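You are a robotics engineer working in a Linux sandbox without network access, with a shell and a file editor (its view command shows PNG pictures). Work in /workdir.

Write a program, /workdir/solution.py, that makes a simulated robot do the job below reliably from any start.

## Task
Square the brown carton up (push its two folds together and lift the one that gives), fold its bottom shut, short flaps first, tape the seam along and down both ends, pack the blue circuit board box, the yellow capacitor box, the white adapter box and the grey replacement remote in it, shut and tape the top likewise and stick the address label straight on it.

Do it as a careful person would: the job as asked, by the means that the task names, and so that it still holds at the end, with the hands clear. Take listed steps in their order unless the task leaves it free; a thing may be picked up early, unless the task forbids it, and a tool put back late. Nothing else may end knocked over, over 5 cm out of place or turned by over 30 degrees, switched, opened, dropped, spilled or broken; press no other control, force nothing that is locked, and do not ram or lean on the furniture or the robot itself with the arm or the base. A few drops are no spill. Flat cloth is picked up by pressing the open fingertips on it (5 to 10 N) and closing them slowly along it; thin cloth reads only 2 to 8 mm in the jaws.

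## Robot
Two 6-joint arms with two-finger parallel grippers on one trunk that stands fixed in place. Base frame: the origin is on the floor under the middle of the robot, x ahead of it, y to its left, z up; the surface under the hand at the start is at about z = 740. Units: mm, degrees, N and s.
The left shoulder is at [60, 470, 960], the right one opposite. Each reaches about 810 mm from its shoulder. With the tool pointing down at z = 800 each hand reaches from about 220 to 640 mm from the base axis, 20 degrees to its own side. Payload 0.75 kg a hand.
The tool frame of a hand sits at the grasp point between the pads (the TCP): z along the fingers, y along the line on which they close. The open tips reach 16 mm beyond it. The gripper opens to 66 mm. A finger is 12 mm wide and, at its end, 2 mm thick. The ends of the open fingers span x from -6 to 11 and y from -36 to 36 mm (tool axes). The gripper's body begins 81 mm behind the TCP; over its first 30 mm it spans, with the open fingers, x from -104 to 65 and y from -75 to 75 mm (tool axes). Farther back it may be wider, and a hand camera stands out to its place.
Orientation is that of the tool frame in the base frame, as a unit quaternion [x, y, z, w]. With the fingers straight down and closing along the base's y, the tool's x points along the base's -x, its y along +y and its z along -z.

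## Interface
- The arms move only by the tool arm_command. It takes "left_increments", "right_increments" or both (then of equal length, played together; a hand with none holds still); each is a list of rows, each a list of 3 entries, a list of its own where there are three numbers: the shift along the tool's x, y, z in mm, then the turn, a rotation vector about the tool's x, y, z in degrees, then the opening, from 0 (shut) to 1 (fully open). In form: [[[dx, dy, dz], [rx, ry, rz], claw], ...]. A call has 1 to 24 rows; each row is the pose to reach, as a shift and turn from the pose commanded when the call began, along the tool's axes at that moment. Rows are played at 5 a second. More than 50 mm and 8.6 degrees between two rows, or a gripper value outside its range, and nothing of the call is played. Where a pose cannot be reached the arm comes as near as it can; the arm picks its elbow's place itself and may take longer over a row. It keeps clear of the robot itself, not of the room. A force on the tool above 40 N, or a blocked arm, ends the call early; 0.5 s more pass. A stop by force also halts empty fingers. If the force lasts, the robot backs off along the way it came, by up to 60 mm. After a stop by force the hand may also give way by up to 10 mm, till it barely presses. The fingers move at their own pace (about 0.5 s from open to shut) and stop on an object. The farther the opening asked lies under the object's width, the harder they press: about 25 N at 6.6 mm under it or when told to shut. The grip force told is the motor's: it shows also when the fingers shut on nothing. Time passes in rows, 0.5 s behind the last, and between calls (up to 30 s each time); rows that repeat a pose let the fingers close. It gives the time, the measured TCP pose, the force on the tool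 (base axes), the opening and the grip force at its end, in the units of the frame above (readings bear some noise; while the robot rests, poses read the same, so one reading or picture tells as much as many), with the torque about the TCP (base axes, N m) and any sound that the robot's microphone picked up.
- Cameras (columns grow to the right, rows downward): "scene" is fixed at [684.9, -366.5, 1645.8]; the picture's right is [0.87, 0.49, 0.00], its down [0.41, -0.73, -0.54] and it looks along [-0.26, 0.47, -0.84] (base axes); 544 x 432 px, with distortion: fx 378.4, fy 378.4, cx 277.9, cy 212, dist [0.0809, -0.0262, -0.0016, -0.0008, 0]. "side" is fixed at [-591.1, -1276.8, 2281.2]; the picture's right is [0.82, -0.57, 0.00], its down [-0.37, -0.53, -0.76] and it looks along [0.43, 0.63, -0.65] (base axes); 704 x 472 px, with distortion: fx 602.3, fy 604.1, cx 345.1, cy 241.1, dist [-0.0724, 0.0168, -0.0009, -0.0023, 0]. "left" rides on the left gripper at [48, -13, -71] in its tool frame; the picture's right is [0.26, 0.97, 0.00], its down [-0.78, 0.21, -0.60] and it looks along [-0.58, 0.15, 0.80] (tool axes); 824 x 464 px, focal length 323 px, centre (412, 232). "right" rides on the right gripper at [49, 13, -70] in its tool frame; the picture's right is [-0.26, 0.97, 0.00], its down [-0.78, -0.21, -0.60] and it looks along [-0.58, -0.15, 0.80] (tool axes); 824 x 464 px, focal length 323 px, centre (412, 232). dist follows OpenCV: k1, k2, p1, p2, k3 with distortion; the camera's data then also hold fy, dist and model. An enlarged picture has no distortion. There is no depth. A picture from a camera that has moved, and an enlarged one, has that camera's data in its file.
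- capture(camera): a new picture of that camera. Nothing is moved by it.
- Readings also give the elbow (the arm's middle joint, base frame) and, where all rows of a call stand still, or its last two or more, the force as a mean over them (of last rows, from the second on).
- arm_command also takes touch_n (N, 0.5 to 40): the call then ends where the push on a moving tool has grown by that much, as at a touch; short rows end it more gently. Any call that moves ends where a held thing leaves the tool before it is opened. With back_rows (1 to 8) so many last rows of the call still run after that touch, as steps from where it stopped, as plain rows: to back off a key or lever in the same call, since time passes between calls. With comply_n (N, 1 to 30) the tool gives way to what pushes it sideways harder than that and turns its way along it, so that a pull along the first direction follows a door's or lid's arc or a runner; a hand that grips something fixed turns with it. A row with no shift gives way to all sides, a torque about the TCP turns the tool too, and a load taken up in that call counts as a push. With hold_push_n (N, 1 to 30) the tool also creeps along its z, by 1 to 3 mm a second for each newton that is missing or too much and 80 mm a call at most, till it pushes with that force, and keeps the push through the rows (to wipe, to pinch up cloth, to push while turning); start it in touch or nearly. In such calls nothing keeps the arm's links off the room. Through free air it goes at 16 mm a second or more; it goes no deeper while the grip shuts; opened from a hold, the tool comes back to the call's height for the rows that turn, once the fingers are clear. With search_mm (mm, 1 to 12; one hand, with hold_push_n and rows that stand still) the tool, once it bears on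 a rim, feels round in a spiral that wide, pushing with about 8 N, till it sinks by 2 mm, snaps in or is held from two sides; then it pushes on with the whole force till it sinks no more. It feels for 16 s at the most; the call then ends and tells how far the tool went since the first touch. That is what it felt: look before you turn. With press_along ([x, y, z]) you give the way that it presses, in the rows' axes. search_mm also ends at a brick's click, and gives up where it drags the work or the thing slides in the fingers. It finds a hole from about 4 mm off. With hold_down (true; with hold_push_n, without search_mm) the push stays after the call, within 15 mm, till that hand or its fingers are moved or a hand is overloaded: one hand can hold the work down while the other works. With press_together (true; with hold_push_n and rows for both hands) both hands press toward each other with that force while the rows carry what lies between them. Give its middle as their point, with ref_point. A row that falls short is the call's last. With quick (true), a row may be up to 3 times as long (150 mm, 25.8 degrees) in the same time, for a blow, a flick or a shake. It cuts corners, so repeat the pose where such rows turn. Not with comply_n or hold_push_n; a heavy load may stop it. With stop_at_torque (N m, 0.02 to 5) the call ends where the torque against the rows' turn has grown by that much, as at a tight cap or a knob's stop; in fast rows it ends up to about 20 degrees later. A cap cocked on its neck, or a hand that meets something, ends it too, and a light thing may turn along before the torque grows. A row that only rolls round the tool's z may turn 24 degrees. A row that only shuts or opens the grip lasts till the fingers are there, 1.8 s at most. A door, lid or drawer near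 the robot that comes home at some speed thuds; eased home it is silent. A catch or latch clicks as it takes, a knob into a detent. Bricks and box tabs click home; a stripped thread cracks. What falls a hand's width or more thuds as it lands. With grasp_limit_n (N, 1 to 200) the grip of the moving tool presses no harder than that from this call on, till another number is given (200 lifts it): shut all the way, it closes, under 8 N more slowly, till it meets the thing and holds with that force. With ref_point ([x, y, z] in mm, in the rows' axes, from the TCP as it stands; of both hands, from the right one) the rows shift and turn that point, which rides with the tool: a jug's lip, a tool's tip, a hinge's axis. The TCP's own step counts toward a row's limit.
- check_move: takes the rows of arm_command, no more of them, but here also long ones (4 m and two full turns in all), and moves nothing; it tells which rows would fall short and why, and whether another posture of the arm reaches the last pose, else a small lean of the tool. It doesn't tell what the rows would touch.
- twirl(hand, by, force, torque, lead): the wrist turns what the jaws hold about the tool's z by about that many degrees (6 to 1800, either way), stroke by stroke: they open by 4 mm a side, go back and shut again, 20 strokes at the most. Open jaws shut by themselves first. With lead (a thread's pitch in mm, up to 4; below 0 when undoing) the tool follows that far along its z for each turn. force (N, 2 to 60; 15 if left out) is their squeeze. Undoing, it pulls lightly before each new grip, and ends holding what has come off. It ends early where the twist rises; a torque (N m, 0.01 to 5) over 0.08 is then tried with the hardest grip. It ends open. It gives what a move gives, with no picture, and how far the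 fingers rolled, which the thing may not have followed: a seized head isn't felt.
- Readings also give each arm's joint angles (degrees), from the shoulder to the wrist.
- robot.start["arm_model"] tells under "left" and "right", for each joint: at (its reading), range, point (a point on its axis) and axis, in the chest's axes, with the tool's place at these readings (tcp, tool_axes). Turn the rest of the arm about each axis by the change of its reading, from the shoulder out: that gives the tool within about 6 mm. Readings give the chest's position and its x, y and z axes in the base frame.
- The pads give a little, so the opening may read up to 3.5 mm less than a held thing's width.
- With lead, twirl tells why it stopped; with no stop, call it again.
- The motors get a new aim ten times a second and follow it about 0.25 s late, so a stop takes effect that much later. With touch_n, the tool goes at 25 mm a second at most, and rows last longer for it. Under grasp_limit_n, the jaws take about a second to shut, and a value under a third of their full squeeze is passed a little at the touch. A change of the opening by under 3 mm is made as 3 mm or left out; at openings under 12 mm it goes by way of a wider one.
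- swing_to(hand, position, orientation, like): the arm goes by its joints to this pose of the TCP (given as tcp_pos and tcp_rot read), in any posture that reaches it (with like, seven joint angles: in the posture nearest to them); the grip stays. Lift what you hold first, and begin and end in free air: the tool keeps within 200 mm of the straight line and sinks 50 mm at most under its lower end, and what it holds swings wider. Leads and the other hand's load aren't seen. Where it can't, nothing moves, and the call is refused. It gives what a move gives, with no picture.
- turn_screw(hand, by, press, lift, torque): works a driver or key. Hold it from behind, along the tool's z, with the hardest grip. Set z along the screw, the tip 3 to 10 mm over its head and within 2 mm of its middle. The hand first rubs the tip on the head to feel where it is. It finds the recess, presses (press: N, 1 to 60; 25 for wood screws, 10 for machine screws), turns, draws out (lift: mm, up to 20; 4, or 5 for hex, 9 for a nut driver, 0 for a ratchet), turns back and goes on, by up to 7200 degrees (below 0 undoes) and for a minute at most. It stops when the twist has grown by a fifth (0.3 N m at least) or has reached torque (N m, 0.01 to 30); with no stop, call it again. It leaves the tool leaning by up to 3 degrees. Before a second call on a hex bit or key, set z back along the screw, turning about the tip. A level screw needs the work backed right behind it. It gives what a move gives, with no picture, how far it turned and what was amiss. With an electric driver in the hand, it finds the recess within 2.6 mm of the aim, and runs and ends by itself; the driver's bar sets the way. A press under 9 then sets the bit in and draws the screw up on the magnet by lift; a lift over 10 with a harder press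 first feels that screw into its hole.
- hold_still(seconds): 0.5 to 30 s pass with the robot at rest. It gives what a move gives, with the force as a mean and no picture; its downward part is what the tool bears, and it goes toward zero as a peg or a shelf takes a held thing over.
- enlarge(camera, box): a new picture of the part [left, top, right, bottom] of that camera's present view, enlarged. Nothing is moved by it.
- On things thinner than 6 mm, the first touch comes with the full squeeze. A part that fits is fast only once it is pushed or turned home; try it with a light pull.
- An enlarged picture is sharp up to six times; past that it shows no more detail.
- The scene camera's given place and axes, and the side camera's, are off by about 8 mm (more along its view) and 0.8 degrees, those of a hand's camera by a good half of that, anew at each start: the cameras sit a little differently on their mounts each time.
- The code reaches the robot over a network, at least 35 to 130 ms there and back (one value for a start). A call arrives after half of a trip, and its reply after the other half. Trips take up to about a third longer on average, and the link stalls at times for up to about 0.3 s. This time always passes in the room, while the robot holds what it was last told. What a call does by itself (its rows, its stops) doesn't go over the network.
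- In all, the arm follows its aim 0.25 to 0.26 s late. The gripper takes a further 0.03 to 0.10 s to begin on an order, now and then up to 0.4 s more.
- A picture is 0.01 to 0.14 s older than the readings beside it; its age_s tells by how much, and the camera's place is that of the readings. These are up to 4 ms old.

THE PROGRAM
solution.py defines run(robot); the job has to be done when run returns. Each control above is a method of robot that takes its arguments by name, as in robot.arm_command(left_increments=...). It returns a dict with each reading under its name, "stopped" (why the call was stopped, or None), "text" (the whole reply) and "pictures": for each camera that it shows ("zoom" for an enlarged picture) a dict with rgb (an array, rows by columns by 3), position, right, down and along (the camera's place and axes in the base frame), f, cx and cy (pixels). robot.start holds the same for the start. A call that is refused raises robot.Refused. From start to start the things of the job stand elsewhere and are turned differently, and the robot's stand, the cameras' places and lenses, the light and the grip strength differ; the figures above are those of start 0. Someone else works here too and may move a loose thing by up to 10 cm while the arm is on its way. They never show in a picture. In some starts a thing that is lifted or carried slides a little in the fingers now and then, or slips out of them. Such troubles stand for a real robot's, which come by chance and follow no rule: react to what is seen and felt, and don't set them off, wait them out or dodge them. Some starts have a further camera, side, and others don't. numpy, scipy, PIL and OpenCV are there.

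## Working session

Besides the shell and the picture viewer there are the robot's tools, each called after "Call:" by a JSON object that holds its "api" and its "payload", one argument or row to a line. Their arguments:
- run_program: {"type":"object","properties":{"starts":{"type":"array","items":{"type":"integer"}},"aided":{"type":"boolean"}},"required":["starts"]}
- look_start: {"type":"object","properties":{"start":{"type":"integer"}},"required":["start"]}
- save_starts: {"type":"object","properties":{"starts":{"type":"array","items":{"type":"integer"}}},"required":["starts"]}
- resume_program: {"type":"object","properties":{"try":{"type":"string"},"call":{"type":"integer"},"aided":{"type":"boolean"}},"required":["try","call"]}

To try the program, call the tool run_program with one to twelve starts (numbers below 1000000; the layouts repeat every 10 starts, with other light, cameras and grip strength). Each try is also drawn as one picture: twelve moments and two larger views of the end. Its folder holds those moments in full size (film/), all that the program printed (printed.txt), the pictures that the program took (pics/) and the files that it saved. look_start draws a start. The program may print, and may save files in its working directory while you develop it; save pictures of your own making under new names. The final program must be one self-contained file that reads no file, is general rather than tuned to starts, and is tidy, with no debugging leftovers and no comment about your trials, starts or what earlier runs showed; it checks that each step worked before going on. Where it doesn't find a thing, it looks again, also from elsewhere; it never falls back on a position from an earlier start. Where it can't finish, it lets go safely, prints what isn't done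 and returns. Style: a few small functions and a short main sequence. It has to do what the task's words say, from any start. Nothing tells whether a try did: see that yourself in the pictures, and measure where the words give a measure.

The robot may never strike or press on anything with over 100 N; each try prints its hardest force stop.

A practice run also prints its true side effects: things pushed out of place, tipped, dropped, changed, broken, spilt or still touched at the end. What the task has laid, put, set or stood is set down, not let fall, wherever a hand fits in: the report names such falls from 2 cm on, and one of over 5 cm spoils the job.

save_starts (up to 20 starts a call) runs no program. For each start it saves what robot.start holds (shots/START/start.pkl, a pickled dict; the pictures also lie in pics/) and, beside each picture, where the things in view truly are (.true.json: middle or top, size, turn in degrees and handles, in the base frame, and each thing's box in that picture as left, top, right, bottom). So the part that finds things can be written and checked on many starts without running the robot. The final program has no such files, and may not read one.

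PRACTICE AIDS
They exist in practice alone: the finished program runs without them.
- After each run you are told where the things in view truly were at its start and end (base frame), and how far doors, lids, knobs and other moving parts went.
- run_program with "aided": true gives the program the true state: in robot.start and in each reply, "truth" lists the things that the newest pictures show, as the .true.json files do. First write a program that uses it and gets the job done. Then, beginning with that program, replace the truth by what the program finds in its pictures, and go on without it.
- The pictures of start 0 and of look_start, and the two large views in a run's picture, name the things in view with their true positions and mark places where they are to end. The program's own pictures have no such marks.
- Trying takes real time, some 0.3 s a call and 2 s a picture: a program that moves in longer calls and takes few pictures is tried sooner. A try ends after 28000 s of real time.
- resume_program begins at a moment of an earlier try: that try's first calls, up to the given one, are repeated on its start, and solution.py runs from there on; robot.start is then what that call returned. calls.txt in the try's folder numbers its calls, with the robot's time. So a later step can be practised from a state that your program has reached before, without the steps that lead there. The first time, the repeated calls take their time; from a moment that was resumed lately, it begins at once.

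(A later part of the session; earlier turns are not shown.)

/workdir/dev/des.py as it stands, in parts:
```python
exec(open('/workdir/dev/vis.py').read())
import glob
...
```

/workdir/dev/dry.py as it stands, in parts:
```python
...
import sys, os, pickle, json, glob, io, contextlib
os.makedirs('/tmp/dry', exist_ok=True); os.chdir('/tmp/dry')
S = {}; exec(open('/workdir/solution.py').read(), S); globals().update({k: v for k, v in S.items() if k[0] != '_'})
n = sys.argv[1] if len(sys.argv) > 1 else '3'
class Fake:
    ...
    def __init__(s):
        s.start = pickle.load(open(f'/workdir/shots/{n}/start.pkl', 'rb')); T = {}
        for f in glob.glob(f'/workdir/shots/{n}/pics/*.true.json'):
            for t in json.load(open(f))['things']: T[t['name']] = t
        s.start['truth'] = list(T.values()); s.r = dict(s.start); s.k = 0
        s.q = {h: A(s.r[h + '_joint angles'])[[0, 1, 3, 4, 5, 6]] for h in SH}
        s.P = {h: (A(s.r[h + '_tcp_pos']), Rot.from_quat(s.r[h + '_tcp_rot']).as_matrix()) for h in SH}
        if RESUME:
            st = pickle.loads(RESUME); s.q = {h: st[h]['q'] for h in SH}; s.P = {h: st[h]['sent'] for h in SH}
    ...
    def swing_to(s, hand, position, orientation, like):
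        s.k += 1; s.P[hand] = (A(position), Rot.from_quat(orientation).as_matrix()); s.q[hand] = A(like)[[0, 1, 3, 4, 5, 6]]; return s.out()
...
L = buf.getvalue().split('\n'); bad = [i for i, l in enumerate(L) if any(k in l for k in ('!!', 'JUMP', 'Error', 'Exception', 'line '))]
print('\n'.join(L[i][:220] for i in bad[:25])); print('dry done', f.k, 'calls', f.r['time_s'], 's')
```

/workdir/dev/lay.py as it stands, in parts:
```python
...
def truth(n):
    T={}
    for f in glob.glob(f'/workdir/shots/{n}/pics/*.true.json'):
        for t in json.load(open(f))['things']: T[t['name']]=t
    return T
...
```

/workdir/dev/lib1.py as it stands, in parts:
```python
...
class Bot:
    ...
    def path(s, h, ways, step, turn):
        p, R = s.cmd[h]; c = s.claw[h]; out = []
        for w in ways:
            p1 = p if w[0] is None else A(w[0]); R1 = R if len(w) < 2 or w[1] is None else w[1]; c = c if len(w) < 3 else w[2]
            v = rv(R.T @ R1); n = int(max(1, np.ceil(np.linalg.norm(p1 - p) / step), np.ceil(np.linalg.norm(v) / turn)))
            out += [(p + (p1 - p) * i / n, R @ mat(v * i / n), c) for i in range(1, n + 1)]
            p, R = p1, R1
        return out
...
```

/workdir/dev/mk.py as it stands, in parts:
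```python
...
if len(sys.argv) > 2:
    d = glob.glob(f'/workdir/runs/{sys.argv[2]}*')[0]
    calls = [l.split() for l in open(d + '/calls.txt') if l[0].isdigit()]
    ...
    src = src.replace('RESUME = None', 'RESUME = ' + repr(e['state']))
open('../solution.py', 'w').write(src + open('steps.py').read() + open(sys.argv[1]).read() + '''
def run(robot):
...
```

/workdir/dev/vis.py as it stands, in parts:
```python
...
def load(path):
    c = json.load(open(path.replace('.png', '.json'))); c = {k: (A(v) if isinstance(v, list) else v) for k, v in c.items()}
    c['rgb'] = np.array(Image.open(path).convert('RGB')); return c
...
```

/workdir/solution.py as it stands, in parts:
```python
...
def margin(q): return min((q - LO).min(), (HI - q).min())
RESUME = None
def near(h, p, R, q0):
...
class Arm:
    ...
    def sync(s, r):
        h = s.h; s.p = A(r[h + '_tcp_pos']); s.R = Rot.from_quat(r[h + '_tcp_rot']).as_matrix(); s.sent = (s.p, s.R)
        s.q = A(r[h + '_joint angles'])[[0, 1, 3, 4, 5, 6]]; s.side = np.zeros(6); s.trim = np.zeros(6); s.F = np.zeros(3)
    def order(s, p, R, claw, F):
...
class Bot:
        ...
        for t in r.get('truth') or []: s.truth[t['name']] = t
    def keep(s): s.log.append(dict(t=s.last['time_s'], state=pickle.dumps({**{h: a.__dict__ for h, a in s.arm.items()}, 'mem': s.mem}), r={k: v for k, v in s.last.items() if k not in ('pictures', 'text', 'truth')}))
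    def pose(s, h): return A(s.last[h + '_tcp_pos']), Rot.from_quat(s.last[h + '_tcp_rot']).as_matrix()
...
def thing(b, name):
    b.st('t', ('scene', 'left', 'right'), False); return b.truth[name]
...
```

```bash
mkdir -p /workdir/dev/src; cd /workdir/dev/src; cat > 1_base.py <<'EOF'
"""Squares up a flat carton, shuts and tapes its bottom, packs it, shuts and tapes its top and labels it.

Units are mm, degrees, N and s; poses are in the base frame. The arms and cameras are first calibrated
against each other. Every later step finds its work in fresh pictures and is checked before the next.
"""
import itertools
from collections import namedtuple

import cv2
import numpy as np
from numpy.linalg import norm
from scipy.optimize import least_squares
from scipy.spatial.transform import Rotation

X, Y, Z = np.eye(3)
TABLE = 740


class Trouble(Exception):
    """A step has failed."""


# ---------------------------------------------------------------- geometry

def vec(*values):
    return np.array(values if len(values) > 1 else values[0], float)


def unit(v):
    return v / norm(v)


def sin(angle):
    return np.sin(np.radians(angle))


def cos(angle):
    return np.cos(np.radians(angle))


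def turn(rotvec):
    return Rotation.from_rotvec(rotvec, degrees=True).as_matrix()


def rotvec(R):
    return Rotation.from_matrix(R).as_rotvec(degrees=True)


def heading(azimuth):
    return vec(cos(azimuth), sin(azimuth), 0)


def azimuth(v):
    return np.degrees(np.arctan2(v[1], v[0]))


def frame(z, x):
    """Axes with the given z, and x as near as can be to the given one."""
    y = unit(np.cross(z, x))
    return np.column_stack([np.cross(y, unit(z)), y, unit(z)])


def leaning(toward, angle):
    """Tool axes with the fingers down and leaning toward a level direction; the jaws close across it."""
    return frame(toward * sin(angle) - Z * cos(angle), -toward * cos(angle) - Z * sin(angle))


# ---------------------------------------------------------------- arms

SHOULDER = {'left': vec(60, 470, 960), 'right': vec(60, -470, 960)}
MIRROR = {'left': vec(-1, 1, 1, -1, 1, -1), 'right': np.ones(6)}
UPPER_ARM, FOREARM, HAND, TIP = vec(60, 0, 300), 300, 200, 16
LOWEST, HIGHEST = vec(-175, -104, 2, -175, 0, -175), vec(175, 70, 178, 175, 126, 175)
STIFFNESS = vec(2.7, 4.6, 4.0, 1.3, 4.0, 0.25)    # N m per degree
JAWS = 66

Way = namedtuple('Way', 'p R claw push', defaults=(None,) * 4)    # what is None stays as it is


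def forward(side, q):
    """The joints' places and axes, and the tool's place and axes, at joint angles q."""
    places, axes, p, R = [], [], SHOULDER[side], np.eye(3)
    links = (0 * Z, UPPER_ARM, 0 * Z, FOREARM * Z, 0 * Z, HAND * Z)
    for angle, axis, link in zip(q, vec(Z, Y, Y, Z, Y, Z) * MIRROR[side][:, None], links):
        places.append(p)
        axes.append(R @ axis)
        R = R @ turn(axis * angle)
        p = p + R @ link
    return vec(places), vec(axes), p, R


def inverse(side, p, R):
    """Joint angles, elbow up and wrist bent forward, for a pose of the tool; the arm stretches if it is too far."""
    def corner(a, b, opposite):
        return np.degrees(np.arccos(np.clip((a * a + b * b - opposite ** 2) / (2 * a * b), -1, 1)))
    wrist, upper, bent = p - R[:, 2] * HAND - SHOULDER[side], norm(UPPER_ARM), azimuth(UPPER_ARM[[2, 0]])
    q1 = azimuth(wrist)
    q2 = azimuth((wrist[2], norm(wrist[:2]))) - corner(upper, norm(wrist), FOREARM) - bent
    q3 = 180 - corner(upper, FOREARM, norm(wrist)) + bent
    M = (turn(Z * q1) @ turn(Y * (q2 + q3))).T @ R
    return vec(q1, q2, q3, azimuth(M[:, 2]), azimuth((M[2, 2], norm(M[2, :2]))), azimuth(M[2] * (-1, 1, 1))) * MIRROR[side]


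def true_pose(side, q, fault):
    """Where the tool is when the motors read q; fault holds the joints' offsets and the shoulder's shift and tilt."""
    p, R = forward(side, q + fault[:6])[2:]
    tilt = turn([*fault[9:11], 0])
    return SHOULDER[side] + fault[6:9] + tilt @ (p - SHOULDER[side]), tilt @ R


class Arm:
    """What one arm has been asked to do, and the order that makes its soft joints do that."""

    def __init__(self, side):
        self.side, self.fault, self.claw = side, np.zeros(17), 1
        self.weight, self.lever, self.adrift = 0, np.zeros(3), False

    def restart(self, q, sent):
        self.q, self.sent, self.push = q, sent, np.zeros(3)
        self.p, self.R = true_pose(self.side, q, self.fault)
        self.sense, self.trim = np.zeros(6), np.zeros(6)

    def joints(self, p, R):
        back, base = turn([*self.fault[9:11], 0]).T, SHOULDER[self.side]
        return inverse(self.side, base + back @ (p - base - self.fault[6:9]), back @ R) - self.fault[:6]

    def order(self, p, R, claw, push):
        """The pose to command so that the tool gets to p, R and pushes there, given sag and friction."""
        q = self.joints(p, R)
        if np.abs(q - self.q).max() > 60 or (q < LOWEST - 8).any() or (q > HIGHEST + 8).any():
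            raise Trouble(f'the {self.side} hand cannot reach {p.round()}')
        self.sense = np.clip(self.sense + (q - self.q) / 0.15, -1, 1)
        self.p, self.R, self.q, self.claw, self.push = p, R, q, claw, push
        places, axes, tool, _ = forward(self.side, q)
        spans = np.diff([*places[[1, 2, 4]], tool], axis=0) @ heading(azimuth(places[4] - places[0])) / 300
        sag = vec(0, 0.15 + spans @ (0.98, 0.7, 0.38), 0.28, 0, 0, 0)
        friction = vec(0.16, max(0.4, 0.6 + spans @ (0.36, 0.29, 0)), 0.42, 0.17, 0.24, 0.17)
        moments = np.cross(tool + R @ self.lever - places, push) + np.cross(tool - places, Z * self.weight)
        aim = q - sag + 0.9 * friction * self.sense + self.trim + (moments * axes).sum(1) / 1000 / STIFFNESS
        return (*forward(self.side, np.clip(aim, LOWEST + 1, HIGHEST - 1))[2:], claw)


def between(start, end, k):
    return start[0] + (end[0] - start[0]) * k, start[1] @ turn(rotvec(start[1].T @ end[1]) * k)


def steps_needed(start, end, shift, angle):
    return int(max(norm(end[0] - start[0]) / shift, norm(rotvec(start[1].T @ end[1])) / angle)) + 1


class Bot:
    """Moves the hands by true poses and takes calibrated pictures."""

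    def __init__(self, robot):
        self.robot, self.reply, self.scene_fault = robot, robot.start, np.zeros(6)
        self.arm = {side: Arm(side) for side in SHOULDER}
        self.restart()
        self.lens = {name: View(robot.start['pictures'][name]) for name in ('scene', *SHOULDER)}
        for side, arm in self.arm.items():
            self.lens[side] = self.lens[side].seen_from(*arm.sent)

    def restart(self):
        for side, arm in self.arm.items():
            R = Rotation.from_quat(self.reply[side + '_tcp_rot']).as_matrix()
            arm.restart(self.angles(side), (vec(self.reply[side + '_tcp_pos']), R))

    def angles(self, side):
        return np.delete(self.reply[side + '_joint angles'], 2)

    def pose(self, side):
        return true_pose(side, self.angles(side), self.arm[side].fault)

    def width(self, side):
        return self.reply[side + '_width']

    def move(self, ways, step=30, swing=6):
        """Lead each hand through its list of ways, in step with the other; False if a force stopped them."""
        arms = [self.arm[side] for side in ways]
        rows = [[arm.sent for arm in arms]]
        for leg in zip(*ways.values()):
            starts = [Way(arm.p, arm.R, arm.claw, arm.push) for arm in arms]
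            idle = [start if way.p is None else start._replace(push=0 * Z) for start, way in zip(starts, leg)]
            ends = [Way(*(old if new is None else new for old, new in zip(*pair))) for pair in zip(idle, leg)]
            count = max(max(steps_needed(a, b, step, swing), int(norm(b.push - a.push) / 4)) for a, b in zip(starts, ends))
            for k in np.arange(1, count + 1) / count:
                last = rows[-1]
                orders = [arm.order(*between(a, b, k), b.claw, a.push + (b.push - a.push) * k)
                          for arm, a, b in zip(arms, starts, ends)]
                parts = max(steps_needed(a, b, 49, 8.5) for a, b in zip(last, orders))
                rows += [[(*between(a, b, (i + 1) / parts), b[2]) for a, b in zip(last, orders)] for i in range(parts)]
        return all(self.play(arms, rows[i:i + 24]) for i in range(1, len(rows), 24))

    def play(self, arms, rows):
        increments = {}
        for arm, poses in zip(arms, zip(*rows)):
            (p0, R0), arm.sent = arm.sent, poses[-1][:2]
            increments[arm.side + '_increments'] = [
                [((p - p0) @ R0).tolist(), rotvec(R0.T @ R).tolist(), float(claw)] for p, R, claw in poses]
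        self.reply = self.robot.arm_command(**increments)
        for arm in arms:
            arm.adrift |= arm.side + ' hand out of reach' in self.reply['text']
        if self.reply['stopped']:
            self.restart()
        return not self.reply['stopped']

    def go(self, side, *ways, **pace):
        return self.move({side: ways}, **pace)

    def both(self, *pairs, **pace):
        return self.move(dict(zip(SHOULDER, zip(*pairs))), **pace)

    def shift(self, side, *shifts, **pace):
        return self.go(side, *[Way(self.arm[side].p + shift) for shift in shifts], **pace)

    def settle(self, *sides):
        """In free air, take out what the model of sag and friction has missed."""
        for side in sides * 2:
            arm = self.arm[side]
            if norm(self.pose(side)[0] - arm.p) > 1.5:
                miss = arm.q - self.angles(side)
                clear = np.abs(miss) > 0.1
                arm.trim = np.clip(arm.trim + clear * miss * np.where(miss * arm.sense > 0, 1, 0.3), -2, 2)
                arm.sense = np.where(clear, np.sign(miss), arm.sense)
                self.go(side, Way())

    def travel(self, side, way, height=1030):
        """Up to a safe height, over by the joints, and down to the way."""
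        def raised(p, R):
            p = vec(p[0], p[1], max(p[2], height))
            wrist = p - R[:, 2] * HAND - SHOULDER[side]
            return p - heading(azimuth(wrist)) * max(0, norm(wrist[:2]) - np.sqrt(565 ** 2 - wrist[2] ** 2)), R
        arm = self.arm[side]
        q0, q1 = arm.joints(*raised(arm.p, arm.R)), arm.joints(*raised(way.p, way.R))
        shares = np.linspace(0, 1, int(np.abs(q1 - q0).max() / 5) + 2)
        over = [Way(*raised(*true_pose(side, q0 + (q1 - q0) * k, arm.fault))) for k in shares]
        arm.trim = np.zeros(6)
        self.go(side, *over, Way(claw=way.claw), step=40, swing=8)
        if arm.adrift:
            self.reply = self.robot.swing_to(hand=side, position=arm.sent[0].tolist(), like=np.insert(arm.q, 2, 0).tolist(),
                                             orientation=Rotation.from_matrix(arm.sent[1]).as_quat().tolist())
            arm.adrift = False
        return self.go(side, way, step=40, swing=8)

    def wait(self, seconds):
        for _ in range(seconds // 15):
            self.reply = self.robot.hold_still(seconds=15)

    def camera(self, name):
        """Where a camera is told to be and where it truly is, both as a frame that its lens is fixed in."""
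        if name == 'scene':
            told = self.lens[name].place
            return (told, np.eye(3)), (told + self.scene_fault[:3], turn(self.scene_fault[3:]))
        (p, R), fault = self.pose(name), self.arm[name].fault
        return forward(name, self.angles(name))[2:], (p + R @ fault[11:14], R @ turn(fault[14:]))

    def look(self, name, middle, radius):
        """An enlarged view of a ball in space, or None if that camera does not see its middle."""
        told, true = self.camera(name)
        lens = self.lens[name] if name == 'scene' else self.lens[name].moved_to(*true)
        size = vec(lens.rgb.shape[1::-1])
        spot, depth = lens.project(middle), lens.depth(middle)
        if depth < 80 or (spot < 0).any() or (spot > size).any():
            return None
        half = np.clip(lens.f * radius / depth, size[0] / 12, size / 2)
        spot = np.clip(spot, half, size - half)
        box = [int(v) for v in (*(spot - half), *(spot + half))]
        return View(self.robot.enlarge(camera=name, box=box)['pictures']['zoom']).seen_from(*told).moved_to(*true)
EOF
cat > 2_see.py <<'EOF'


# ---------------------------------------------------------------- pictures

class View:
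    """A picture with the place and axes of its camera."""

    def __init__(self, picture):
        self.picture, self.rgb, self.f = picture, picture['rgb'], picture['f']
        self.place = vec(picture['position'])
        self.axes = turn(rotvec(np.column_stack([picture[k] for k in ('right', 'down', 'along')])))

    def moved_to(self, p, R):
        view = View(self.picture)
        view.place, view.axes = p + R @ self.place, R @ self.axes
        return view

    def seen_from(self, p, R):
        return self.moved_to(-p @ R, R.T)

    def depth(self, points):
        return (points - self.place) @ self.axes[:, 2]

    def project(self, points):
        d = (points - self.place) @ self.axes
        return d[..., :2] / np.maximum(d[..., 2:], 1) * self.f + (self.picture['cx'], self.picture['cy'])

    def sample(self, image, points):
        return cv2.remap(image, self.project(points).astype(np.float32), None, cv2.INTER_LINEAR)

    def colours(self):
        """Log brightness, red over green and green over blue, all taken from the grey of the table."""
        mix = vec((1 / 3, 1, 0), (1 / 3, -1, 1), (1 / 3, 0, -1))
        logs = cv2.GaussianBlur((np.log(self.rgb + 8.0) @ mix).astype(np.float32), None, 0.8)
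        grey = (np.abs(logs[..., 1:]).max(2) < 0.17) & (logs[..., 0] > 4.3)
        return logs - (np.median(logs[grey], 0) if grey.sum() > 1000 else np.float32((5, 0, 0)))


def grid(corner, across, down, width, height):
    rows, columns = np.indices((height, width))
    return corner + columns[..., None] * across + rows[..., None] * down


# ---------------------------------------------------------------- calibration

POSTURES = [(5, 15, 75, 5, 90, -50), (5, 10, 130, 105, 65, -125), (10, 20, 115, 100, 95, -20), (5, 25, 90, 80, 90, 25),
            (65, 35, 70, -40, 100, 40), (65, 40, 65, -60, 80, 85), (65, 15, 120, -80, 60, 120),
            (60, 10, 125, -105, 40, 60), (60, 30, 60, -55, 85, -85), (55, 30, 65, -45, 55, -115)]
ARM_SPREAD = [1, 0.3, 0.3, 3, 3, 3] + [2] * 3 + [0.2] * 2 + [3] * 3 + [0.3] * 3
SPREAD = vec(ARM_SPREAD * 2 + [7] * 3 + [0.6] * 3)


def features(view):
    """Keypoints, descriptors and rays of the view, laid flat on the back of the bench and on its top."""
    grey, found = cv2.cvtColor(view.rgb, cv2.COLOR_RGB2GRAY), []
    for corner, down, height in ((vec(810, 600, 1060), unit(vec(-0.42, 0, -1)), 400), (vec(750, 600, 760), -X, 520)):
        keys, descriptors = cv2.SIFT_create(1000, enable_precise_upscale=True).detectAndCompute(
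            view.sample(grey, grid(corner, -Y, down, 1300, height)), None)
        spots = vec([key.pt for key in keys]).reshape(-1, 2)
        rays = corner + spots @ vec(-Y, down) - view.place
        found.append((spots, descriptors, rays / norm(rays, axis=1)[:, None]))
    return found


def shared_rays(one, other):
    """Pairs of rays that meet in the same point of some flat thing."""
    for (spots, descriptors, rays), (spots2, descriptors2, rays2) in zip(one, other):
        if min(len(spots), len(spots2)) < 10:
            continue
        pairs = np.array([(a.queryIdx, a.trainIdx) for a, b in cv2.BFMatcher().knnMatch(descriptors, descriptors2, 2)
                          if a.distance < 0.75 * b.distance])
        while len(pairs) >= 10:
            flat = cv2.findHomography(spots[pairs[:, 0]], spots2[pairs[:, 1]], cv2.RANSAC, 1.5, maxIters=400)[1][:, 0] > 0
            if flat.sum() < 10:
                break
            yield from zip(rays[pairs[flat, 0]], rays2[pairs[flat, 1]])
            pairs = pairs[~flat]


def calibrate(bot):
    """Look at the bench from many postures and find the faults of arms and cameras that make all rays meet."""
    shots = []
    for side in SHOULDER:
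        rest(bot)
        for q in POSTURES:
            bot.travel(side, Way(*forward(side, vec(q))[2:], 1), 930)
            bot.go(side, Way())
            shots.append((side, bot.reply, View(bot.robot.capture(camera=side)['pictures'][side])))
    rest(bot)
    for spot in [vec(730, y, 870) for y in (-380, -220, 30, 160, 290)] + [vec(600, 480, 790), vec(430, 470, 760), vec(480, -260, 760)]:
        shots += [('scene', bot.reply, view) for view in [bot.look('scene', spot, 130)] if view]
    found = [features(view) for _, _, view in shots]
    i, j, ray, ray2 = map(np.array, zip(*[(i, j, *rays) for i, j in itertools.combinations(range(len(shots)), 2)
                                          if shots[i][0] != 'scene' for rays in shared_rays(found[i], found[j])]))

    def gaps(faults):
        bot.arm['left'].fault, bot.arm['right'].fault, bot.scene_fault = np.split(faults, (17, 34))
        places, turns = [], []
        for name, bot.reply, view in shots:
            told, true = bot.camera(name)
            turns.append(true[1] @ told[1].T)
            places.append(true[0] + turns[-1] @ (view.place - told[0]))
        base = vec(places)[j] - vec(places)[i]
        a, b = np.einsum('nij,nj->ni', vec(turns)[i], ray), np.einsum('nij,nj->ni', vec(turns)[j], ray2)
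        return 320 * (np.cross(base, a) * b).sum(1) / np.hypot(norm(np.cross(base, a), axis=1), norm(np.cross(base, b), axis=1))

    def misfit(faults, pixels):
        e = gaps(faults) / pixels
        return np.r_[e / (1 + e * e) ** 0.4 / 2, faults / SPREAD]

    faults = 0 * SPREAD
    for pixels in (10, 3, 1, 0.4):
        faults = least_squares(misfit, faults, x_scale=SPREAD, max_nfev=8, args=(pixels,)).x
    gap = np.abs(gaps(faults))
    for arm in bot.arm.values():
        arm.p, arm.R = true_pose(arm.side, arm.q, arm.fault)
    note('calibration', len(gap), np.median(gap), [(gap[j >= 20] < 1).sum(), (gap[(i < 10) & (j >= 10) & (j < 20)] < 1).sum()], faults)
    if np.median(gap) > 0.5:
        raise Trouble('the pictures do not agree')


def rest(bot, *sides):
    """Take the hands out of the way and out of the scene camera's sight lines, their own cameras toward the work."""
    for side in sides or SHOULDER:
        place = vec(380, 330, 1060) if side == 'left' else vec(300, -640, 1080)
        way = Way(place, leaning(unit((WORK - place) * (1, 1, 0)), 35 if side == 'left' else 50), 1)
        if norm(bot.arm[side].p - place) > 20:
            bot.travel(side, way)
WORK = vec(415, -45, TABLE)
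EOF
cd ..; cat > dbg.py <<'EOF'


# ================================================================ development tail
import pickle, time, json, traceback
from PIL import Image
np.set_printoptions(precision=1, suppress=True, linewidth=220)
RESUME = None
class Tap:
    def __init__(s, robot): s.r = robot; s.start = robot.start; s.Refused = robot.Refused; s.n = 0; s.truth = {}; s.t = robot.start['time_s']; s.take(robot.start); s.views = []
    def take(s, r):
        for t in r.get('truth') or []: s.truth[t['name']] = t
    def __getattr__(s, name):
        def call(**kw):
            r = getattr(s.r, name)(**kw); s.n += 1; s.take(r); s.t = r.get('time_s', s.t)
            if name in ('arm_command', 'swing_to', 'hold_still'):
                for l in r['text'].split('\n'):
                    if l and not l.startswith(('time_s', 'left_', 'right_', 'chest', 'elbow', 'stopped')) and (HEAR or not l.startswith('heard: rip')): print('TXT', s.t, l[:130])
                if r['stopped']: print('STOP', s.t, r['stopped'][:130])
            return r
        return call
HEAR = False
def note(*a): print(*[np.round(v, 2) if isinstance(v, float) else v for v in a])
def save(name, rgb): TAP.k = getattr(TAP.__class__, 'k', 0); Tap.k = Tap.__dict__.get('k', 0) + 1; Image.fromarray(rgb).save(f'{Tap.k:03d}_{name}.png')
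def run(robot):
    global TAP, BOT
    TAP = Tap(robot); MARKS = []
    if RESUME:
        n, k0, state, truth = pickle.loads(RESUME); bot = Bot.__new__(Bot); TAP.n = n; TAP.truth = truth
        bot.__dict__.update(state); bot.robot = TAP
        bot.arm = {h: Arm(h) for h in SHOULDER}
        for h in SHOULDER: bot.arm[h].__dict__.update(state['arm'][h])
        bot.lens = {}
        for h, d in state['lens'].items(): bot.lens[h] = View.__new__(View); bot.lens[h].__dict__.update(d); bot.lens[h].rgb = bot.lens[h].picture['rgb'] = np.zeros(d['shape'], np.uint8)
    else: bot = Bot(TAP); k0 = 0
    BOT = bot
    def mark(k):
        st = {a: v for a, v in bot.__dict__.items() if a != 'robot'}; st['arm'] = {h: a.__dict__ for h, a in bot.arm.items()}; st['reply'] = {a: v for a, v in bot.reply.items() if a not in ('pictures', 'truth', 'arm_model')}
        st['lens'] = {h: dict(f=v.f, place=v.place, axes=v.axes, shape=v.rgb.shape, picture={a: w for a, w in v.picture.items() if a != 'rgb'}) for h, v in bot.lens.items()}
        MARKS.append((k, TAP.n, pickle.dumps((TAP.n, k, st, TAP.truth)))); pickle.dump(MARKS, open('marks.pkl', 'wb'))
    try:
        for k, stage in enumerate(STAGES):
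            if k >= k0: mark(k); stage(bot)
        mark(len(STAGES))
    except Trouble as e: print('TROUBLE at stage', k, TAP.t, e)
    except Exception: print('stage', k, traceback.format_exc()[-700:])
EOF
cat > mk2.py <<'EOF'
#!/usr/bin/env python3
"""mk2.py exp.py [run_dir_prefix stage]: src/*.py + dbg.py + exp.py -> solution.py"""
import sys, pickle, glob, py_compile, os
os.chdir('/workdir/dev')
src = ''.join(open(f).read() for f in sorted(glob.glob('src/*.py'))) + open('dbg.py').read() + open(sys.argv[1]).read()
if len(sys.argv) > 2:
    d = glob.glob(f'/workdir/runs/{sys.argv[2]}*')[0]; M = pickle.load(open(d + '/marks.pkl', 'rb'))
    k, n, state = [m for m in M if len(sys.argv) < 4 or m[0] == int(sys.argv[3])][-1]; print('resume', os.path.basename(d), 'call', n, 'stage', k)
    src = src.replace('RESUME = None', 'RESUME = ' + repr(state))
open('../solution.py', 'w').write(src); py_compile.compile('../solution.py', doraise=True)
EOF
chmod +x mk2.py
cat > x1.py <<'EOF'
def survey(bot):
    V = []
    def keep(tag, view):
        if view: V.append((tag, view.__dict__))
    keep('scene all', bot.look('scene', vec(450, 50, 750), 480)); keep('scene items', bot.look('scene', vec(480, 460, 760), 230)); keep('scene right', bot.look('scene', vec(470, -220, 760), 240)); keep('scene carton', bot.look('scene', vec(450, 130, 760), 280))
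    keep('left carton', bot.look('left', vec(450, 100, 760), 280)); keep('right carton', bot.look('right', vec(450, 100, 760), 280)); keep('right gun', bot.look('right', vec(470, -200, 760), 240))
    T = dict(TAP.truth)
    for side, names in (('left', ('blue circuit board box', 'yellow capacitor box', 'white adapter box', 'address label')), ('right', ('grey replacement remote', 'red tape gun'))):
        for name in names:
            if name not in T: continue
            t = T[name]; p = vec(t['centre']) - X * 90 * (name == 'address label'); R = min((frame(-Z, heading(t['yaw'] + k)) for k in (0, 180)), key=lambda R: abs(inverse(side, p, R)[5]))
            if name == 'red tape gun': R = leaning(X, 40); p = p - X * 60 + Z * 40
            if name == 'address label': R = leaning(X, 20)
            bot.travel(side, Way(p + Z * 90, R, 1), 930); bot.settle(side); keep(side + ' ' + name, bot.look(side, vec(t['centre']), 180 if 'gun' in name else 130)); keep('scene ' + name, bot.look('scene', vec(t['centre']), 180 if 'gun' in name else 130))
    pickle.dump((V, TAP.truth), open('views.pkl', 'wb'))
STAGES = [calibrate, survey]
EOF
cat > dry2.py <<'EOF'
#!/usr/bin/env python3
"""dry2.py: check reach etc. of ../solution.py on an ideal fake robot; vision is replaced by exp's FAKE hooks"""
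import sys, os, pickle, json, glob, io, contextlib
os.makedirs('/tmp/dry', exist_ok=True); os.chdir('/tmp/dry')
S = {}; exec(open('/workdir/solution.py').read(), S); globals().update({k: v for k, v in S.items() if k[0] != '_'})
n = sys.argv[1] if len(sys.argv) > 1 else '3'
class Fake:
    Refused = KeyError
    def __init__(s):
        s.start = pickle.load(open(f'/workdir/shots/{n}/start.pkl', 'rb')); T = {}
        for f in glob.glob(f'/workdir/shots/{n}/pics/*.true.json'):
            for t in json.load(open(f))['things']: T[t['name']] = t
        s.start['truth'] = list(T.values()); s.r = dict(s.start); s.k = 0; s.seen = set()
    def out(s, arms=()):
        for a in arms: s.r[a.side + '_joint angles'] = np.insert(a.q, 2, 0); s.r[a.side + '_width'] = S.get('FAKE_WIDTH', {}).get(a.side, 0) if a.claw == 0 else a.claw * 66
        s.r['stopped'] = None; s.r['text'] = ''; s.r['pictures'] = {**s.start['pictures'], 'zoom': s.start['pictures']['scene']}; return dict(s.r)
    def arm_command(s, **kw): s.k += 1; s.r['time_s'] += len(list(kw.values())[0]) * .2 + .6; return s.out(S['BOT'].arm.values())
    def capture(s, **kw): return s.out()
    enlarge = hold_still = swing_to = capture
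order = Arm.order; worst = {}
def checked(self, p, R, claw, push):
    q = self.joints(p, R); w = p - R[:, 2] * 200 - SHOULDER[self.side]; d = norm(w); m = min((q - LOWEST)[[0, 1, 2, 3, 5]].min(), (HIGHEST - q).min())
    low = min((p + R @ vec(x, y, z))[2] for x, y, z in ((-104, 0, -97), (65, 0, -76), (0, 75, -90), (0, -75, -90)))
    bad = max(d - 578, (14 - q[4]), 6 - m, np.abs(q - self.q).max() - 30, 745 - low)
    if bad > 0:
        st = [f for f in traceback.extract_stack() if f.filename == '<string>' and f.name not in ('move', 'go', 'both', 'shift', 'travel', '<listcomp>', 'run', 'order')]; key = (self.side, *[f'{f.name}:{f.lineno}' for f in st[-2:]])
        if bad > worst.get(key, (0,))[0]: worst[key] = (bad, f'p={p.round()} reach {d:.0f} low {low:.0f} q={q.round()}')
    return order(self, p, R, claw, push)
Arm.order = checked; S['DRY'] = True
if 'fake' in S: S['fake']()
buf = io.StringIO()
with contextlib.redirect_stdout(buf): f = Fake(); S['run'](f)
for k, v in worst.items(): print(*k, v[1])
L = buf.getvalue(); i = max(L.find('TROUBLE'), L.find('Traceback'), L.find('File "')); print(L[i:][:900] if i >= 0 else '', 'dry done', f.k, 'calls', round(f.r['time_s']), 's')
EOF
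chmod +x dry2.py; cat >> x1.py <<'EOF'
def fake():
    def calibrate(bot):
        for side in SHOULDER:
            rest(bot)
            for q in POSTURES: bot.travel(side, Way(*forward(side, vec(q))[2:], 1), 930)
        rest(bot)
    STAGES[0] = calibrate
EOF
./mk2.py x1.py; for s in 3 6; do ./dry2.py $s; done
```

```text
 dry done 68 calls 170 s
 dry done 69 calls 174 s
```

Call:
{"api": "run_program", "payload": {
  "starts": [4,12,17],
  "aided": true
}}

```text
start 4: the program ran to its end; ended at 211 s after 143 calls; force stops 0; side effects: none; picture: runs/055_start4/film.png
truly, at the start (base frame, mm): brown carton middle [346.0, 217.0, 742.0], turned -85.0 degrees; blue circuit board box middle [347.0, 505.0, 753.0], turned 112.0 degrees; brown carton inside top [301.0, 213.0, 818.0], turned -85.0 degrees; yellow capacitor box middle [499.0, 377.0, 755.0], turned 68.0 degrees; white adapter box middle [491.0, 510.0, 757.0], turned -87.0 degrees; grey replacement remote middle [446.0, -279.0, 749.0], turned -151.0 degrees; address label middle [638.0, 473.0, 815.0], turned -58.0 degrees; brown carton back bottom flap middle [270.0, 60.0, 751.0], turned to 0.0 degrees (shut 90.0, open 0.0); brown carton right bottom flap middle [277.0, 25.0, 744.0], turned to -0.0 degrees (shut 90.0, open 0.0); brown carton back wall middle [359.0, 68.0, 751.0], turned to 178.0 degrees (shut 90.0, open 0.0); brown carton back top flap middle [447.0, 75.0, 751.0], turned to 0.0 degrees (shut 90.0, open 0.0); red tape gun middle [414.0, -108.0, 769.0], turned -6.0 degrees; brown carton front bottom flap middle [257.0, 209.0, 742.0], turned to 0.0 degrees (shut 90.0, open 0.0); brown carton left bottom flap middle [258.0, 245.0, 748.0], turned to 0.0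 degrees (shut 90.0, open 0.0); brown carton left wall middle [343.0, 252.0, 748.0], turned to 2.0 degrees (shut 90.0, open 0.0); brown carton front top flap middle [434.0, 225.0, 742.0], turned to 0.0 degrees (shut 90.0, open 0.0)
truly, at the end (base frame, mm): blue circuit board box middle [347.0, 505.0, 753.0], turned 112.0 degrees; brown carton inside top [301.0, 213.0, 818.0], turned -85.0 degrees; yellow capacitor box middle [499.0, 377.0, 755.0], turned 68.0 degrees; white adapter box middle [431.0, 536.0, 757.0], turned -87.0 degrees; grey replacement remote middle [446.0, -279.0, 749.0], turned -151.0 degrees; address label middle [638.0, 473.0, 815.0], turned -58.0 degrees; red tape gun middle [414.0, -108.0, 769.0], turned -6.0 degrees; label feeder middle [660.0, 487.0, 777.0], turned -58.0 degrees; brown carton right wall middle [362.0, 32.0, 744.0], turned to 2.0 degrees (shut 90.0, open 0.0); brown carton right bottom flap middle [277.0, 25.0, 744.0], turned to -0.0 degrees (shut 90.0, open 0.0); brown carton back wall middle [359.0, 68.0, 751.0], turned to 178.0 degrees (shut 90.0, open 0.0); brown carton right top flap middle [446.0, 40.0, 744.0], turned to -0.0 degrees (shut 90.0, open 0.0); brown carton back bottom flap middle [270.0, 60.0, 751.0], turned to 0.0 degrees (shut 90.0, open 0.0); brown carton back top flap middle [447.0, 75.0, 751.0], turned to 0.0 degrees (shut 90.0, open 0.0); brown carton left top flap middle [427.0, 259.0, 748.0], turned to 0.0 degrees (shut 90.0, open 0.0); brown carton front top flap middle [434.0, 225.0, 742.0], turned to 0.0 degrees (shut 90.0, open 0.0)
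truly, parts that move: brown carton back bottom flap turns from 90 (shut) to 0 (open) degrees: 0 at the start, 0 to 0 on the way, 0 at the end; brown carton right bottom flap turns from 90 (shut) to 0 (open) degrees: -0 at the start, -0 to -0 on the way, -0 at the end; brown carton back wall turns from 90 (shut) to 0 (open) degrees: 178 at the start, 178 to 178 on the way, 178 at the end; brown carton back top flap turns from 90 (shut) to 0 (open) degrees: 0 at the start, 0 to 0 on the way, 0 at the end; brown carton front bottom flap turns from 90 (shut) to 0 (open) degrees: 0 at the start, 0 to 0 on the way, 0 at the end; brown carton left bottom flap turns from 90 (shut) to 0 (open) degrees: 0 at the start, 0 to 0 on the way, 0 at the end; brown carton left wall turns from 90 (shut) to 0 (open) degrees: 2 at the start, 2 to 2 on the way, 2 at the end; brown carton front top flap turns from 90 (shut) to 0 (open) degrees: 0 at the start, 0 to 0 on the way, 0 at the end
's z of: [260.0, -90.0]
TXT 135.8 right joints allow a turn about the tool's z of: [260.0, -90.0]
TXT 138.3 right joints allow a turn about the tool's z of: [290.0, -60.0]
TXT 139.0 right joints allow a turn about the tool's z of: [290.0, -60.0]
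TXT 139.8 right joints allow a turn about the tool's z of: [290.0, -60.0]
TXT 145.3 right joints allow a turn about the tool's z of: [300.0, -40.0]
TXT 147.2 right joints allow a turn about the tool's z of: [300.0, -40.0]
TXT 148.0 right joints allow a turn about the tool's z of: [300.0, -40.0]
calibration 16682 0.16 [np.int64(2368), np.int64(4081)] [-1.2  0.4 -0.1  5.4 -2.   1.5 -0.1  2.3  0.8 -0.2 -0.  -1.4  1.5  5.8 -1.   0.  -0.  -0.2  0.4  0.1 -1.3 -0.2  2.8  0.5 -1.7 -1.3 -0.1  0.   9.2 -2.5 -5.   0.4  0.4  0.  -5.6 -7.5  5.5  0.5  0.2 -0.6]
TXT 169.3 left joints allow a turn about the tool's z of: [100.0, -250.0]
TXT 170.5 left joints allow a turn about the tool's z of: [100.0, -250.0]
TXT 171.3 left joints allow a turn about the tool's z of: [100.0, -250.0]
TXT 172.1 left joints allow a turn about the tool's z of: [100.0, -250.0]
TXT 177.6 left joints allow a turn about the tool's z of: [200.0, -140.0]
TXT 180.3 left joints allow a turn about the tool's z of: [250.0, -90.0]
TXT 181.5 left joints allow a turn about the tool's z of: [250.0, -90.0]
TXT 182.4 left joints allow a turn about the tool's z of: [250.0, -90.0]
TXT 184.9 left joints allow a turn about the tool's z of: [260.0, -80.0]
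TXT 186.1 left joints allow a turn about the tool's z of: [260.0, -80.0]
TXT 186.9 left joints allow a turn about the tool's z of: [260.0, -80.0]
TXT 192.2 left joints allow a turn about the tool's z of: [170.0, -170.0]
TXT 193.0 left joints allow a turn about the tool's z of: [170.0, -170.0]
TXT 193.7 left joints allow a turn about the tool's z of: [170.0, -170.0]
TXT 199.3 right joints allow a turn about the tool's z of: [190.0, -160.0]
TXT 200.4 right joints allow a turn about the tool's z of: [180.0, -170.0]
TXT 201.6 right joints allow a turn about the tool's z of: [180.0, -170.0]
TXT 202.4 right joints allow a turn about the tool's z of: [180.0, -170.0]
TXT 207.9 right joints allow a turn about the tool's z of: [80.0, -260.0]
TXT 208.7 right joints allow a turn about the tool's z of: [80.0, -260.0]
TXT 209.4 right joints allow a turn about the tool's z of: [80.0, -270.0]
TXT 210.2 right joints allow a turn about the tool's z of: [80.0, -270.0]
TXT 211.0 right joints allow a turn about the tool's z of: [80.0, -270.0]

start 12: the program ran to its end; ended at 220 s after 142 calls; force stops 1, the hardest at 40 N; side effects: none; picture: runs/055_start12/film.png
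truly, at the start (base frame, mm): brown carton middle [502.0, 225.0, 742.0], turned -111.0 degrees; blue circuit board box middle [407.0, 483.0, 753.0], turned -96.0 degrees; brown carton inside top [460.0, 241.0, 818.0], turned -111.0 degrees; yellow capacitor box middle [520.0, 541.0, 755.0], turned 51.0 degrees; white adapter box middle [526.0, 425.0, 757.0], turned -94.0 degrees; grey replacement remote middle [469.0, -316.0, 749.0], turned 173.0 degrees; address label middle [679.0, 530.0, 815.0], turned -93.0 degrees; brown carton right bottom flap middle [357.0, 82.0, 744.0], turned to -0.0 degrees (shut 90.0, open 0.0); brown carton back bottom flap middle [366.0, 116.0, 751.0], turned to 0.0 degrees (shut 90.0, open 0.0); brown carton right wall middle [436.0, 52.0, 744.0], turned to 2.0 degrees (shut 90.0, open 0.0); brown carton back wall middle [449.0, 85.0, 751.0], turned to 178.0 degrees (shut 90.0, open 0.0); brown carton left bottom flap middle [435.0, 288.0, 748.0], turned to 0.0 degrees (shut 90.0, open 0.0); brown carton front bottom flap middle [419.0, 257.0, 742.0], turned to 0.0 degrees (shut 90.0, open 0.0); brown carton back top flap middle [532.0, 53.0, 751.0], turned to 0.0 degrees (shut 90.0, open 0.0); red tape gun middle [502.0, -151.0, 769.0], turned 0.0 degrees; brown carton left wall middle [514.0, 258.0, 748.0], turned to 2.0 degrees (shut 90.0, open 0.0)
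truly, at the end (base frame, mm): blue circuit board box middle [407.0, 483.0, 753.0], turned -96.0 degrees; brown carton inside top [460.0, 241.0, 818.0], turned -111.0 degrees; yellow capacitor box middle [520.0, 541.0, 755.0], turned 51.0 degrees; white adapter box middle [526.0, 425.0, 757.0], turned -94.0 degrees; grey replacement remote middle [469.0, -316.0, 749.0], turned 173.0 degrees; address label middle [679.0, 530.0, 815.0], turned -93.0 degrees; red tape gun middle [502.0, -151.0, 769.0], turned 0.0 degrees; label feeder middle [705.0, 529.0, 777.0], turned -93.0 degrees; brown carton right top flap middle [516.0, 22.0, 744.0], turned to -0.0 degrees (shut 90.0, open 0.0); brown carton right wall middle [436.0, 52.0, 744.0], turned to 2.0 degrees (shut 90.0, open 0.0); brown carton back top flap middle [532.0, 53.0, 751.0], turned to 0.0 degrees (shut 90.0, open 0.0); brown carton back wall middle [449.0, 85.0, 751.0], turned to 178.0 degrees (shut 90.0, open 0.0); brown carton back bottom flap middle [366.0, 116.0, 751.0], turned to 0.0 degrees (shut 90.0, open 0.0); brown carton left bottom flap middle [435.0, 288.0, 748.0], turned to 0.0 degrees (shut 90.0, open 0.0); brown carton left wall middle [514.0, 258.0, 748.0], turned to 2.0 degrees (shut 90.0, open 0.0); brown carton left top flap middle [594.0, 228.0, 748.0], turned to 0.0 degrees (shut 90.0, open 0.0)
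truly, parts that move: brown carton right bottom flap turns from 90 (shut) to 0 (open) degrees: -0 at the start, -0 to -0 on the way, -0 at the end; brown carton back bottom flap turns from 90 (shut) to 0 (open) degrees: 0 at the start, 0 to 0 on the way, 0 at the end; brown carton right wall turns from 90 (shut) to 0 (open) degrees: 2 at the start, 2 to 2 on the way, 2 at the end; brown carton back wall turns from 90 (shut) to 0 (open) degrees: 178 at the start, 178 to 178 on the way, 178 at the end; brown carton left bottom flap turns from 90 (shut) to 0 (open) degrees: 0 at the start, 0 to 0 on the way, 0 at the end; brown carton front bottom flap turns from 90 (shut) to 0 (open) degrees: 0 at the start, 0 to 0 on the way, 0 at the end; brown carton back top flap turns from 90 (shut) to 0 (open) degrees: 0 at the start, 0 to 0 on the way, 0 at the end; brown carton left wall turns from 90 (shut) to 0 (open) degrees: 2 at the start, 2 to 2 on the way, 2 at the end
9 -1.5  0.   0.2 -0.  -3.  -4.8 -1.2 -0.4 -0.1 -1. ]
TXT 177.2 left joints allow a turn about the tool's z of: [200.0, -140.0]
TXT 180.2 left joints allow a turn about the tool's z of: [260.0, -90.0]
TXT 181.4 left joints allow a turn about the tool's z of: [260.0, -90.0]
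TXT 182.2 left joints allow a turn about the tool's z of: [250.0, -90.0]
TXT 185.6 left joints allow a turn about the tool's z of: [210.0, -130.0]
TXT 186.7 left joints allow a turn about the tool's z of: [210.0, -130.0]
TXT 186.7 stops so far: 1, the hardest at 40 N
STOP 186.7 stopped in row 3 (left hand): the force on the tool passed its limit at 40 N (the readings are from after the stop); the commanded
TXT 192.3 left joints allow a turn about the tool's z of: [100.0, -240.0]
TXT 192.3 stops so far: 1, the hardest at 40 N
TXT 193.8 left joints allow a turn about the tool's z of: [80.0, -260.0]
TXT 193.8 stops so far: 1, the hardest at 40 N
TXT 195.0 left joints allow a turn about the tool's z of: [80.0, -260.0]
TXT 195.0 stops so far: 1, the hardest at 40 N
TXT 195.8 left joints allow a turn about the tool's z of: [80.0, -260.0]
TXT 195.8 stops so far: 1, the hardest at 40 N
TXT 200.8 left joints allow a turn about the tool's z of: [160.0, -180.0]
TXT 200.8 stops so far: 1, the hardest at 40 N
TXT 201.6 left joints allow a turn about the tool's z of: [160.0, -180.0]
TXT 201.6 stops so far: 1, the hardest at 40 N
TXT 202.4 left joints allow a turn about the tool's z of: [160.0, -180.0]
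TXT 202.4 stops so far: 1, the hardest at 40 N
TXT 208.0 right joints allow a turn about the tool's z of: [190.0, -150.0]
TXT 208.0 stops so far: 1, the hardest at 40 N
TXT 210.8 right joints allow a turn about the tool's z of: [140.0, -200.0]
TXT 210.8 stops so far: 1, the hardest at 40 N
TXT 212.0 right joints allow a turn about the tool's z of: [140.0, -200.0]
TXT 212.0 stops so far: 1, the hardest at 40 N
TXT 212.8 right joints allow a turn about the tool's z of: [140.0, -200.0]
TXT 212.8 stops so far: 1, the hardest at 40 N
TXT 213.6 right joints allow a turn about the tool's z of: [140.0, -200.0]
TXT 213.6 stops so far: 1, the hardest at 40 N
TXT 217.7 right joints allow a turn about the tool's z of: [90.0, -260.0]
TXT 217.7 stops so far: 1, the hardest at 40 N
TXT 218.5 right joints allow a turn about the tool's z of: [80.0, -260.0]
TXT 218.5 stops so far: 1, the hardest at 40 N
TXT 219.3 right joints allow a turn about the tool's z of: [80.0, -260.0]
TXT 219.3 stops so far: 1, the hardest at 40 N

start 17: the program ran to its end; ended at 220 s after 142 calls; force stops 0; side effects: none; picture: runs/055_start17/film.png
truly, at the start (base frame, mm): brown carton middle [452.0, 243.0, 742.0], turned -83.0 degrees; blue circuit board box middle [336.0, 538.0, 753.0], turned 1.0 degrees; brown carton inside top [408.0, 238.0, 818.0], turned -83.0 degrees; yellow capacitor box middle [385.0, 432.0, 755.0], turned 24.0 degrees; white adapter box middle [535.0, 427.0, 757.0], turned -117.0 degrees; grey replacement remote middle [392.0, -286.0, 749.0], turned -144.0 degrees; address label middle [645.0, 498.0, 815.0], turned -76.0 degrees; brown carton back bottom flap middle [382.0, 84.0, 751.0], turned to 0.0 degrees (shut 90.0, open 0.0); brown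 carton right bottom flap middle [390.0, 50.0, 744.0], turned to -0.0 degrees (shut 90.0, open 0.0); brown carton back wall middle [470.0, 95.0, 751.0], turned to 178.0 degrees (shut 90.0, open 0.0); brown carton right wall middle [475.0, 60.0, 744.0], turned to 2.0 degrees (shut 90.0, open 0.0); red tape gun middle [439.0, -129.0, 769.0], turned -5.0 degrees; brown carton front bottom flap middle [364.0, 233.0, 742.0], turned to 0.0 degrees (shut 90.0, open 0.0); brown carton left bottom flap middle [364.0, 268.0, 748.0], turned to 0.0 degrees (shut 90.0, open 0.0); brown carton left wall middle [448.0, 278.0, 748.0], turned to 2.0 degrees (shut 90.0, open 0.0); brown carton right top flap middle [559.0, 70.0, 744.0], turned to -0.0 degrees (shut 90.0, open 0.0)
truly, at the end (base frame, mm): blue circuit board box middle [336.0, 538.0, 753.0], turned 1.0 degrees; brown carton inside top [408.0, 238.0, 818.0], turned -83.0 degrees; yellow capacitor box middle [385.0, 432.0, 755.0], turned 24.0 degrees; white adapter box middle [535.0, 427.0, 757.0], turned -117.0 degrees; grey replacement remote middle [392.0, -286.0, 749.0], turned -144.0 degrees; address label middle [645.0, 498.0, 815.0], turned -76.0 degrees; red tape gun middle [439.0, -129.0, 769.0], turned -5.0 degrees; label feeder middle [670.0, 504.0, 777.0], turned -76.0 degrees; brown carton right bottom flap middle [390.0, 50.0, 744.0], turned to -0.0 degrees (shut 90.0, open 0.0); brown carton left top flap middle [532.0, 288.0, 748.0], turned to 0.0 degrees (shut 90.0, open 0.0); brown carton back bottom flap middle [382.0, 84.0, 751.0], turned to 0.0 degrees (shut 90.0, open 0.0); brown carton right wall middle [475.0, 60.0, 744.0], turned to 2.0 degrees (shut 90.0, open 0.0); brown carton back wall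 middle [470.0, 95.0, 751.0], turned to 178.0 degrees (shut 90.0, open 0.0); brown carton left wall middle [448.0, 278.0, 748.0], turned to 2.0 degrees (shut 90.0, open 0.0); brown carton front top flap middle [541.0, 254.0, 742.0], turned to 0.0 degrees (shut 90.0, open 0.0); brown carton right top flap middle [559.0, 70.0, 744.0], turned to -0.0 degrees (shut 90.0, open 0.0)
truly, parts that move: brown carton back bottom flap turns from 90 (shut) to 0 (open) degrees: 0 at the start, 0 to 0 on the way, 0 at the end; brown carton right bottom flap turns from 90 (shut) to 0 (open) degrees: -0 at the start, -0 to -0 on the way, -0 at the end; brown carton back wall turns from 90 (shut) to 0 (open) degrees: 178 at the start, 178 to 178 on the way, 178 at the end; brown carton right wall turns from 90 (shut) to 0 (open) degrees: 2 at the start, 2 to 2 on the way, 2 at the end; brown carton front bottom flap turns from 90 (shut) to 0 (open) degrees: 0 at the start, 0 to 0 on the way, 0 at the end; brown carton left bottom flap turns from 90 (shut) to 0 (open) degrees: 0 at the start, 0 to 0 on the way, 0 at the end; brown carton left wall turns from 90 (shut) to 0 (open) degrees: 2 at the start, 2 to 2 on the way, 2 at the end; brown carton right top flap turns from 90 (shut) to 0 (open) degrees: -0 at the start, -0 to -0 on the way, -0 at the end
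 [220.0, -120.0]
TXT 139.8 right joints allow a turn about the tool's z of: [260.0, -90.0]
TXT 140.7 right joints allow a turn about the tool's z of: [260.0, -90.0]
TXT 141.5 right joints allow a turn about the tool's z of: [260.0, -90.0]
TXT 144.0 right joints allow a turn about the tool's z of: [290.0, -60.0]
TXT 144.9 right joints allow a turn about the tool's z of: [290.0, -60.0]
TXT 145.7 right joints allow a turn about the tool's z of: [290.0, -60.0]
TXT 151.3 right joints allow a turn about the tool's z of: [300.0, -40.0]
TXT 153.3 right joints allow a turn about the tool's z of: [300.0, -40.0]
TXT 154.1 right joints allow a turn about the tool's z of: [300.0, -40.0]
calibration 18220 0.15 [np.int64(2298), np.int64(5591)] [-0.3 -0.4  0.1  0.1  0.8  1.2  1.2  0.7 -0.   0.   0.1  6.3 -0.5 -9.5 -0.   0.2 -0.  -0.1 -0.3 -0.2  1.4 -0.4 -1.3 -0.5 -1.3 -0.4  0.1  0.  -0.   0.5 -1.2  0.  -0.  -0.  -7.7  7.4  4.8 -0.4 -0.2  0.9]
TXT 181.3 left joints allow a turn about the tool's z of: [160.0, -190.0]
TXT 182.7 left joints allow a turn about the tool's z of: [160.0, -190.0]
TXT 183.6 left joints allow a turn about the tool's z of: [160.0, -190.0]
TXT 187.1 left joints allow a turn about the tool's z of: [200.0, -140.0]
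TXT 188.3 left joints allow a turn about the tool's z of: [200.0, -140.0]
TXT 189.2 left joints allow a turn about the tool's z of: [200.0, -140.0]
TXT 192.6 left joints allow a turn about the tool's z of: [240.0, -100.0]
TXT 193.8 left joints allow a turn about the tool's z of: [240.0, -100.0]
TXT 194.6 left joints allow a turn about the tool's z of: [240.0, -100.0]
TXT 199.5 left joints allow a turn about the tool's z of: [170.0, -180.0]
TXT 200.3 left joints allow a turn about the tool's z of: [170.0, -180.0]
TXT 201.1 left joints allow a turn about the tool's z of: [170.0, -180.0]
TXT 206.8 right joints allow a turn about the tool's z of: [190.0, -160.0]
TXT 208.1 right joints allow a turn about the tool's z of: [180.0, -170.0]
TXT 209.4 right joints allow a turn about the tool's z of: [180.0, -170.0]
TXT 210.2 right joints allow a turn about the tool's z of: [180.0, -170.0]
TXT 211.2 right joints allow a turn about the tool's z of: [180.0, -170.0]
TXT 216.9 right joints allow a turn about the tool's z of: [80.0, -260.0]
TXT 217.8 right joints allow a turn about the tool's z of: [80.0, -260.0]
TXT 218.6 right joints allow a turn about the tool's z of: [70.0, -270.0]
TXT 219.5 right joints allow a turn about the tool's z of: [70.0, -270.0]
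```

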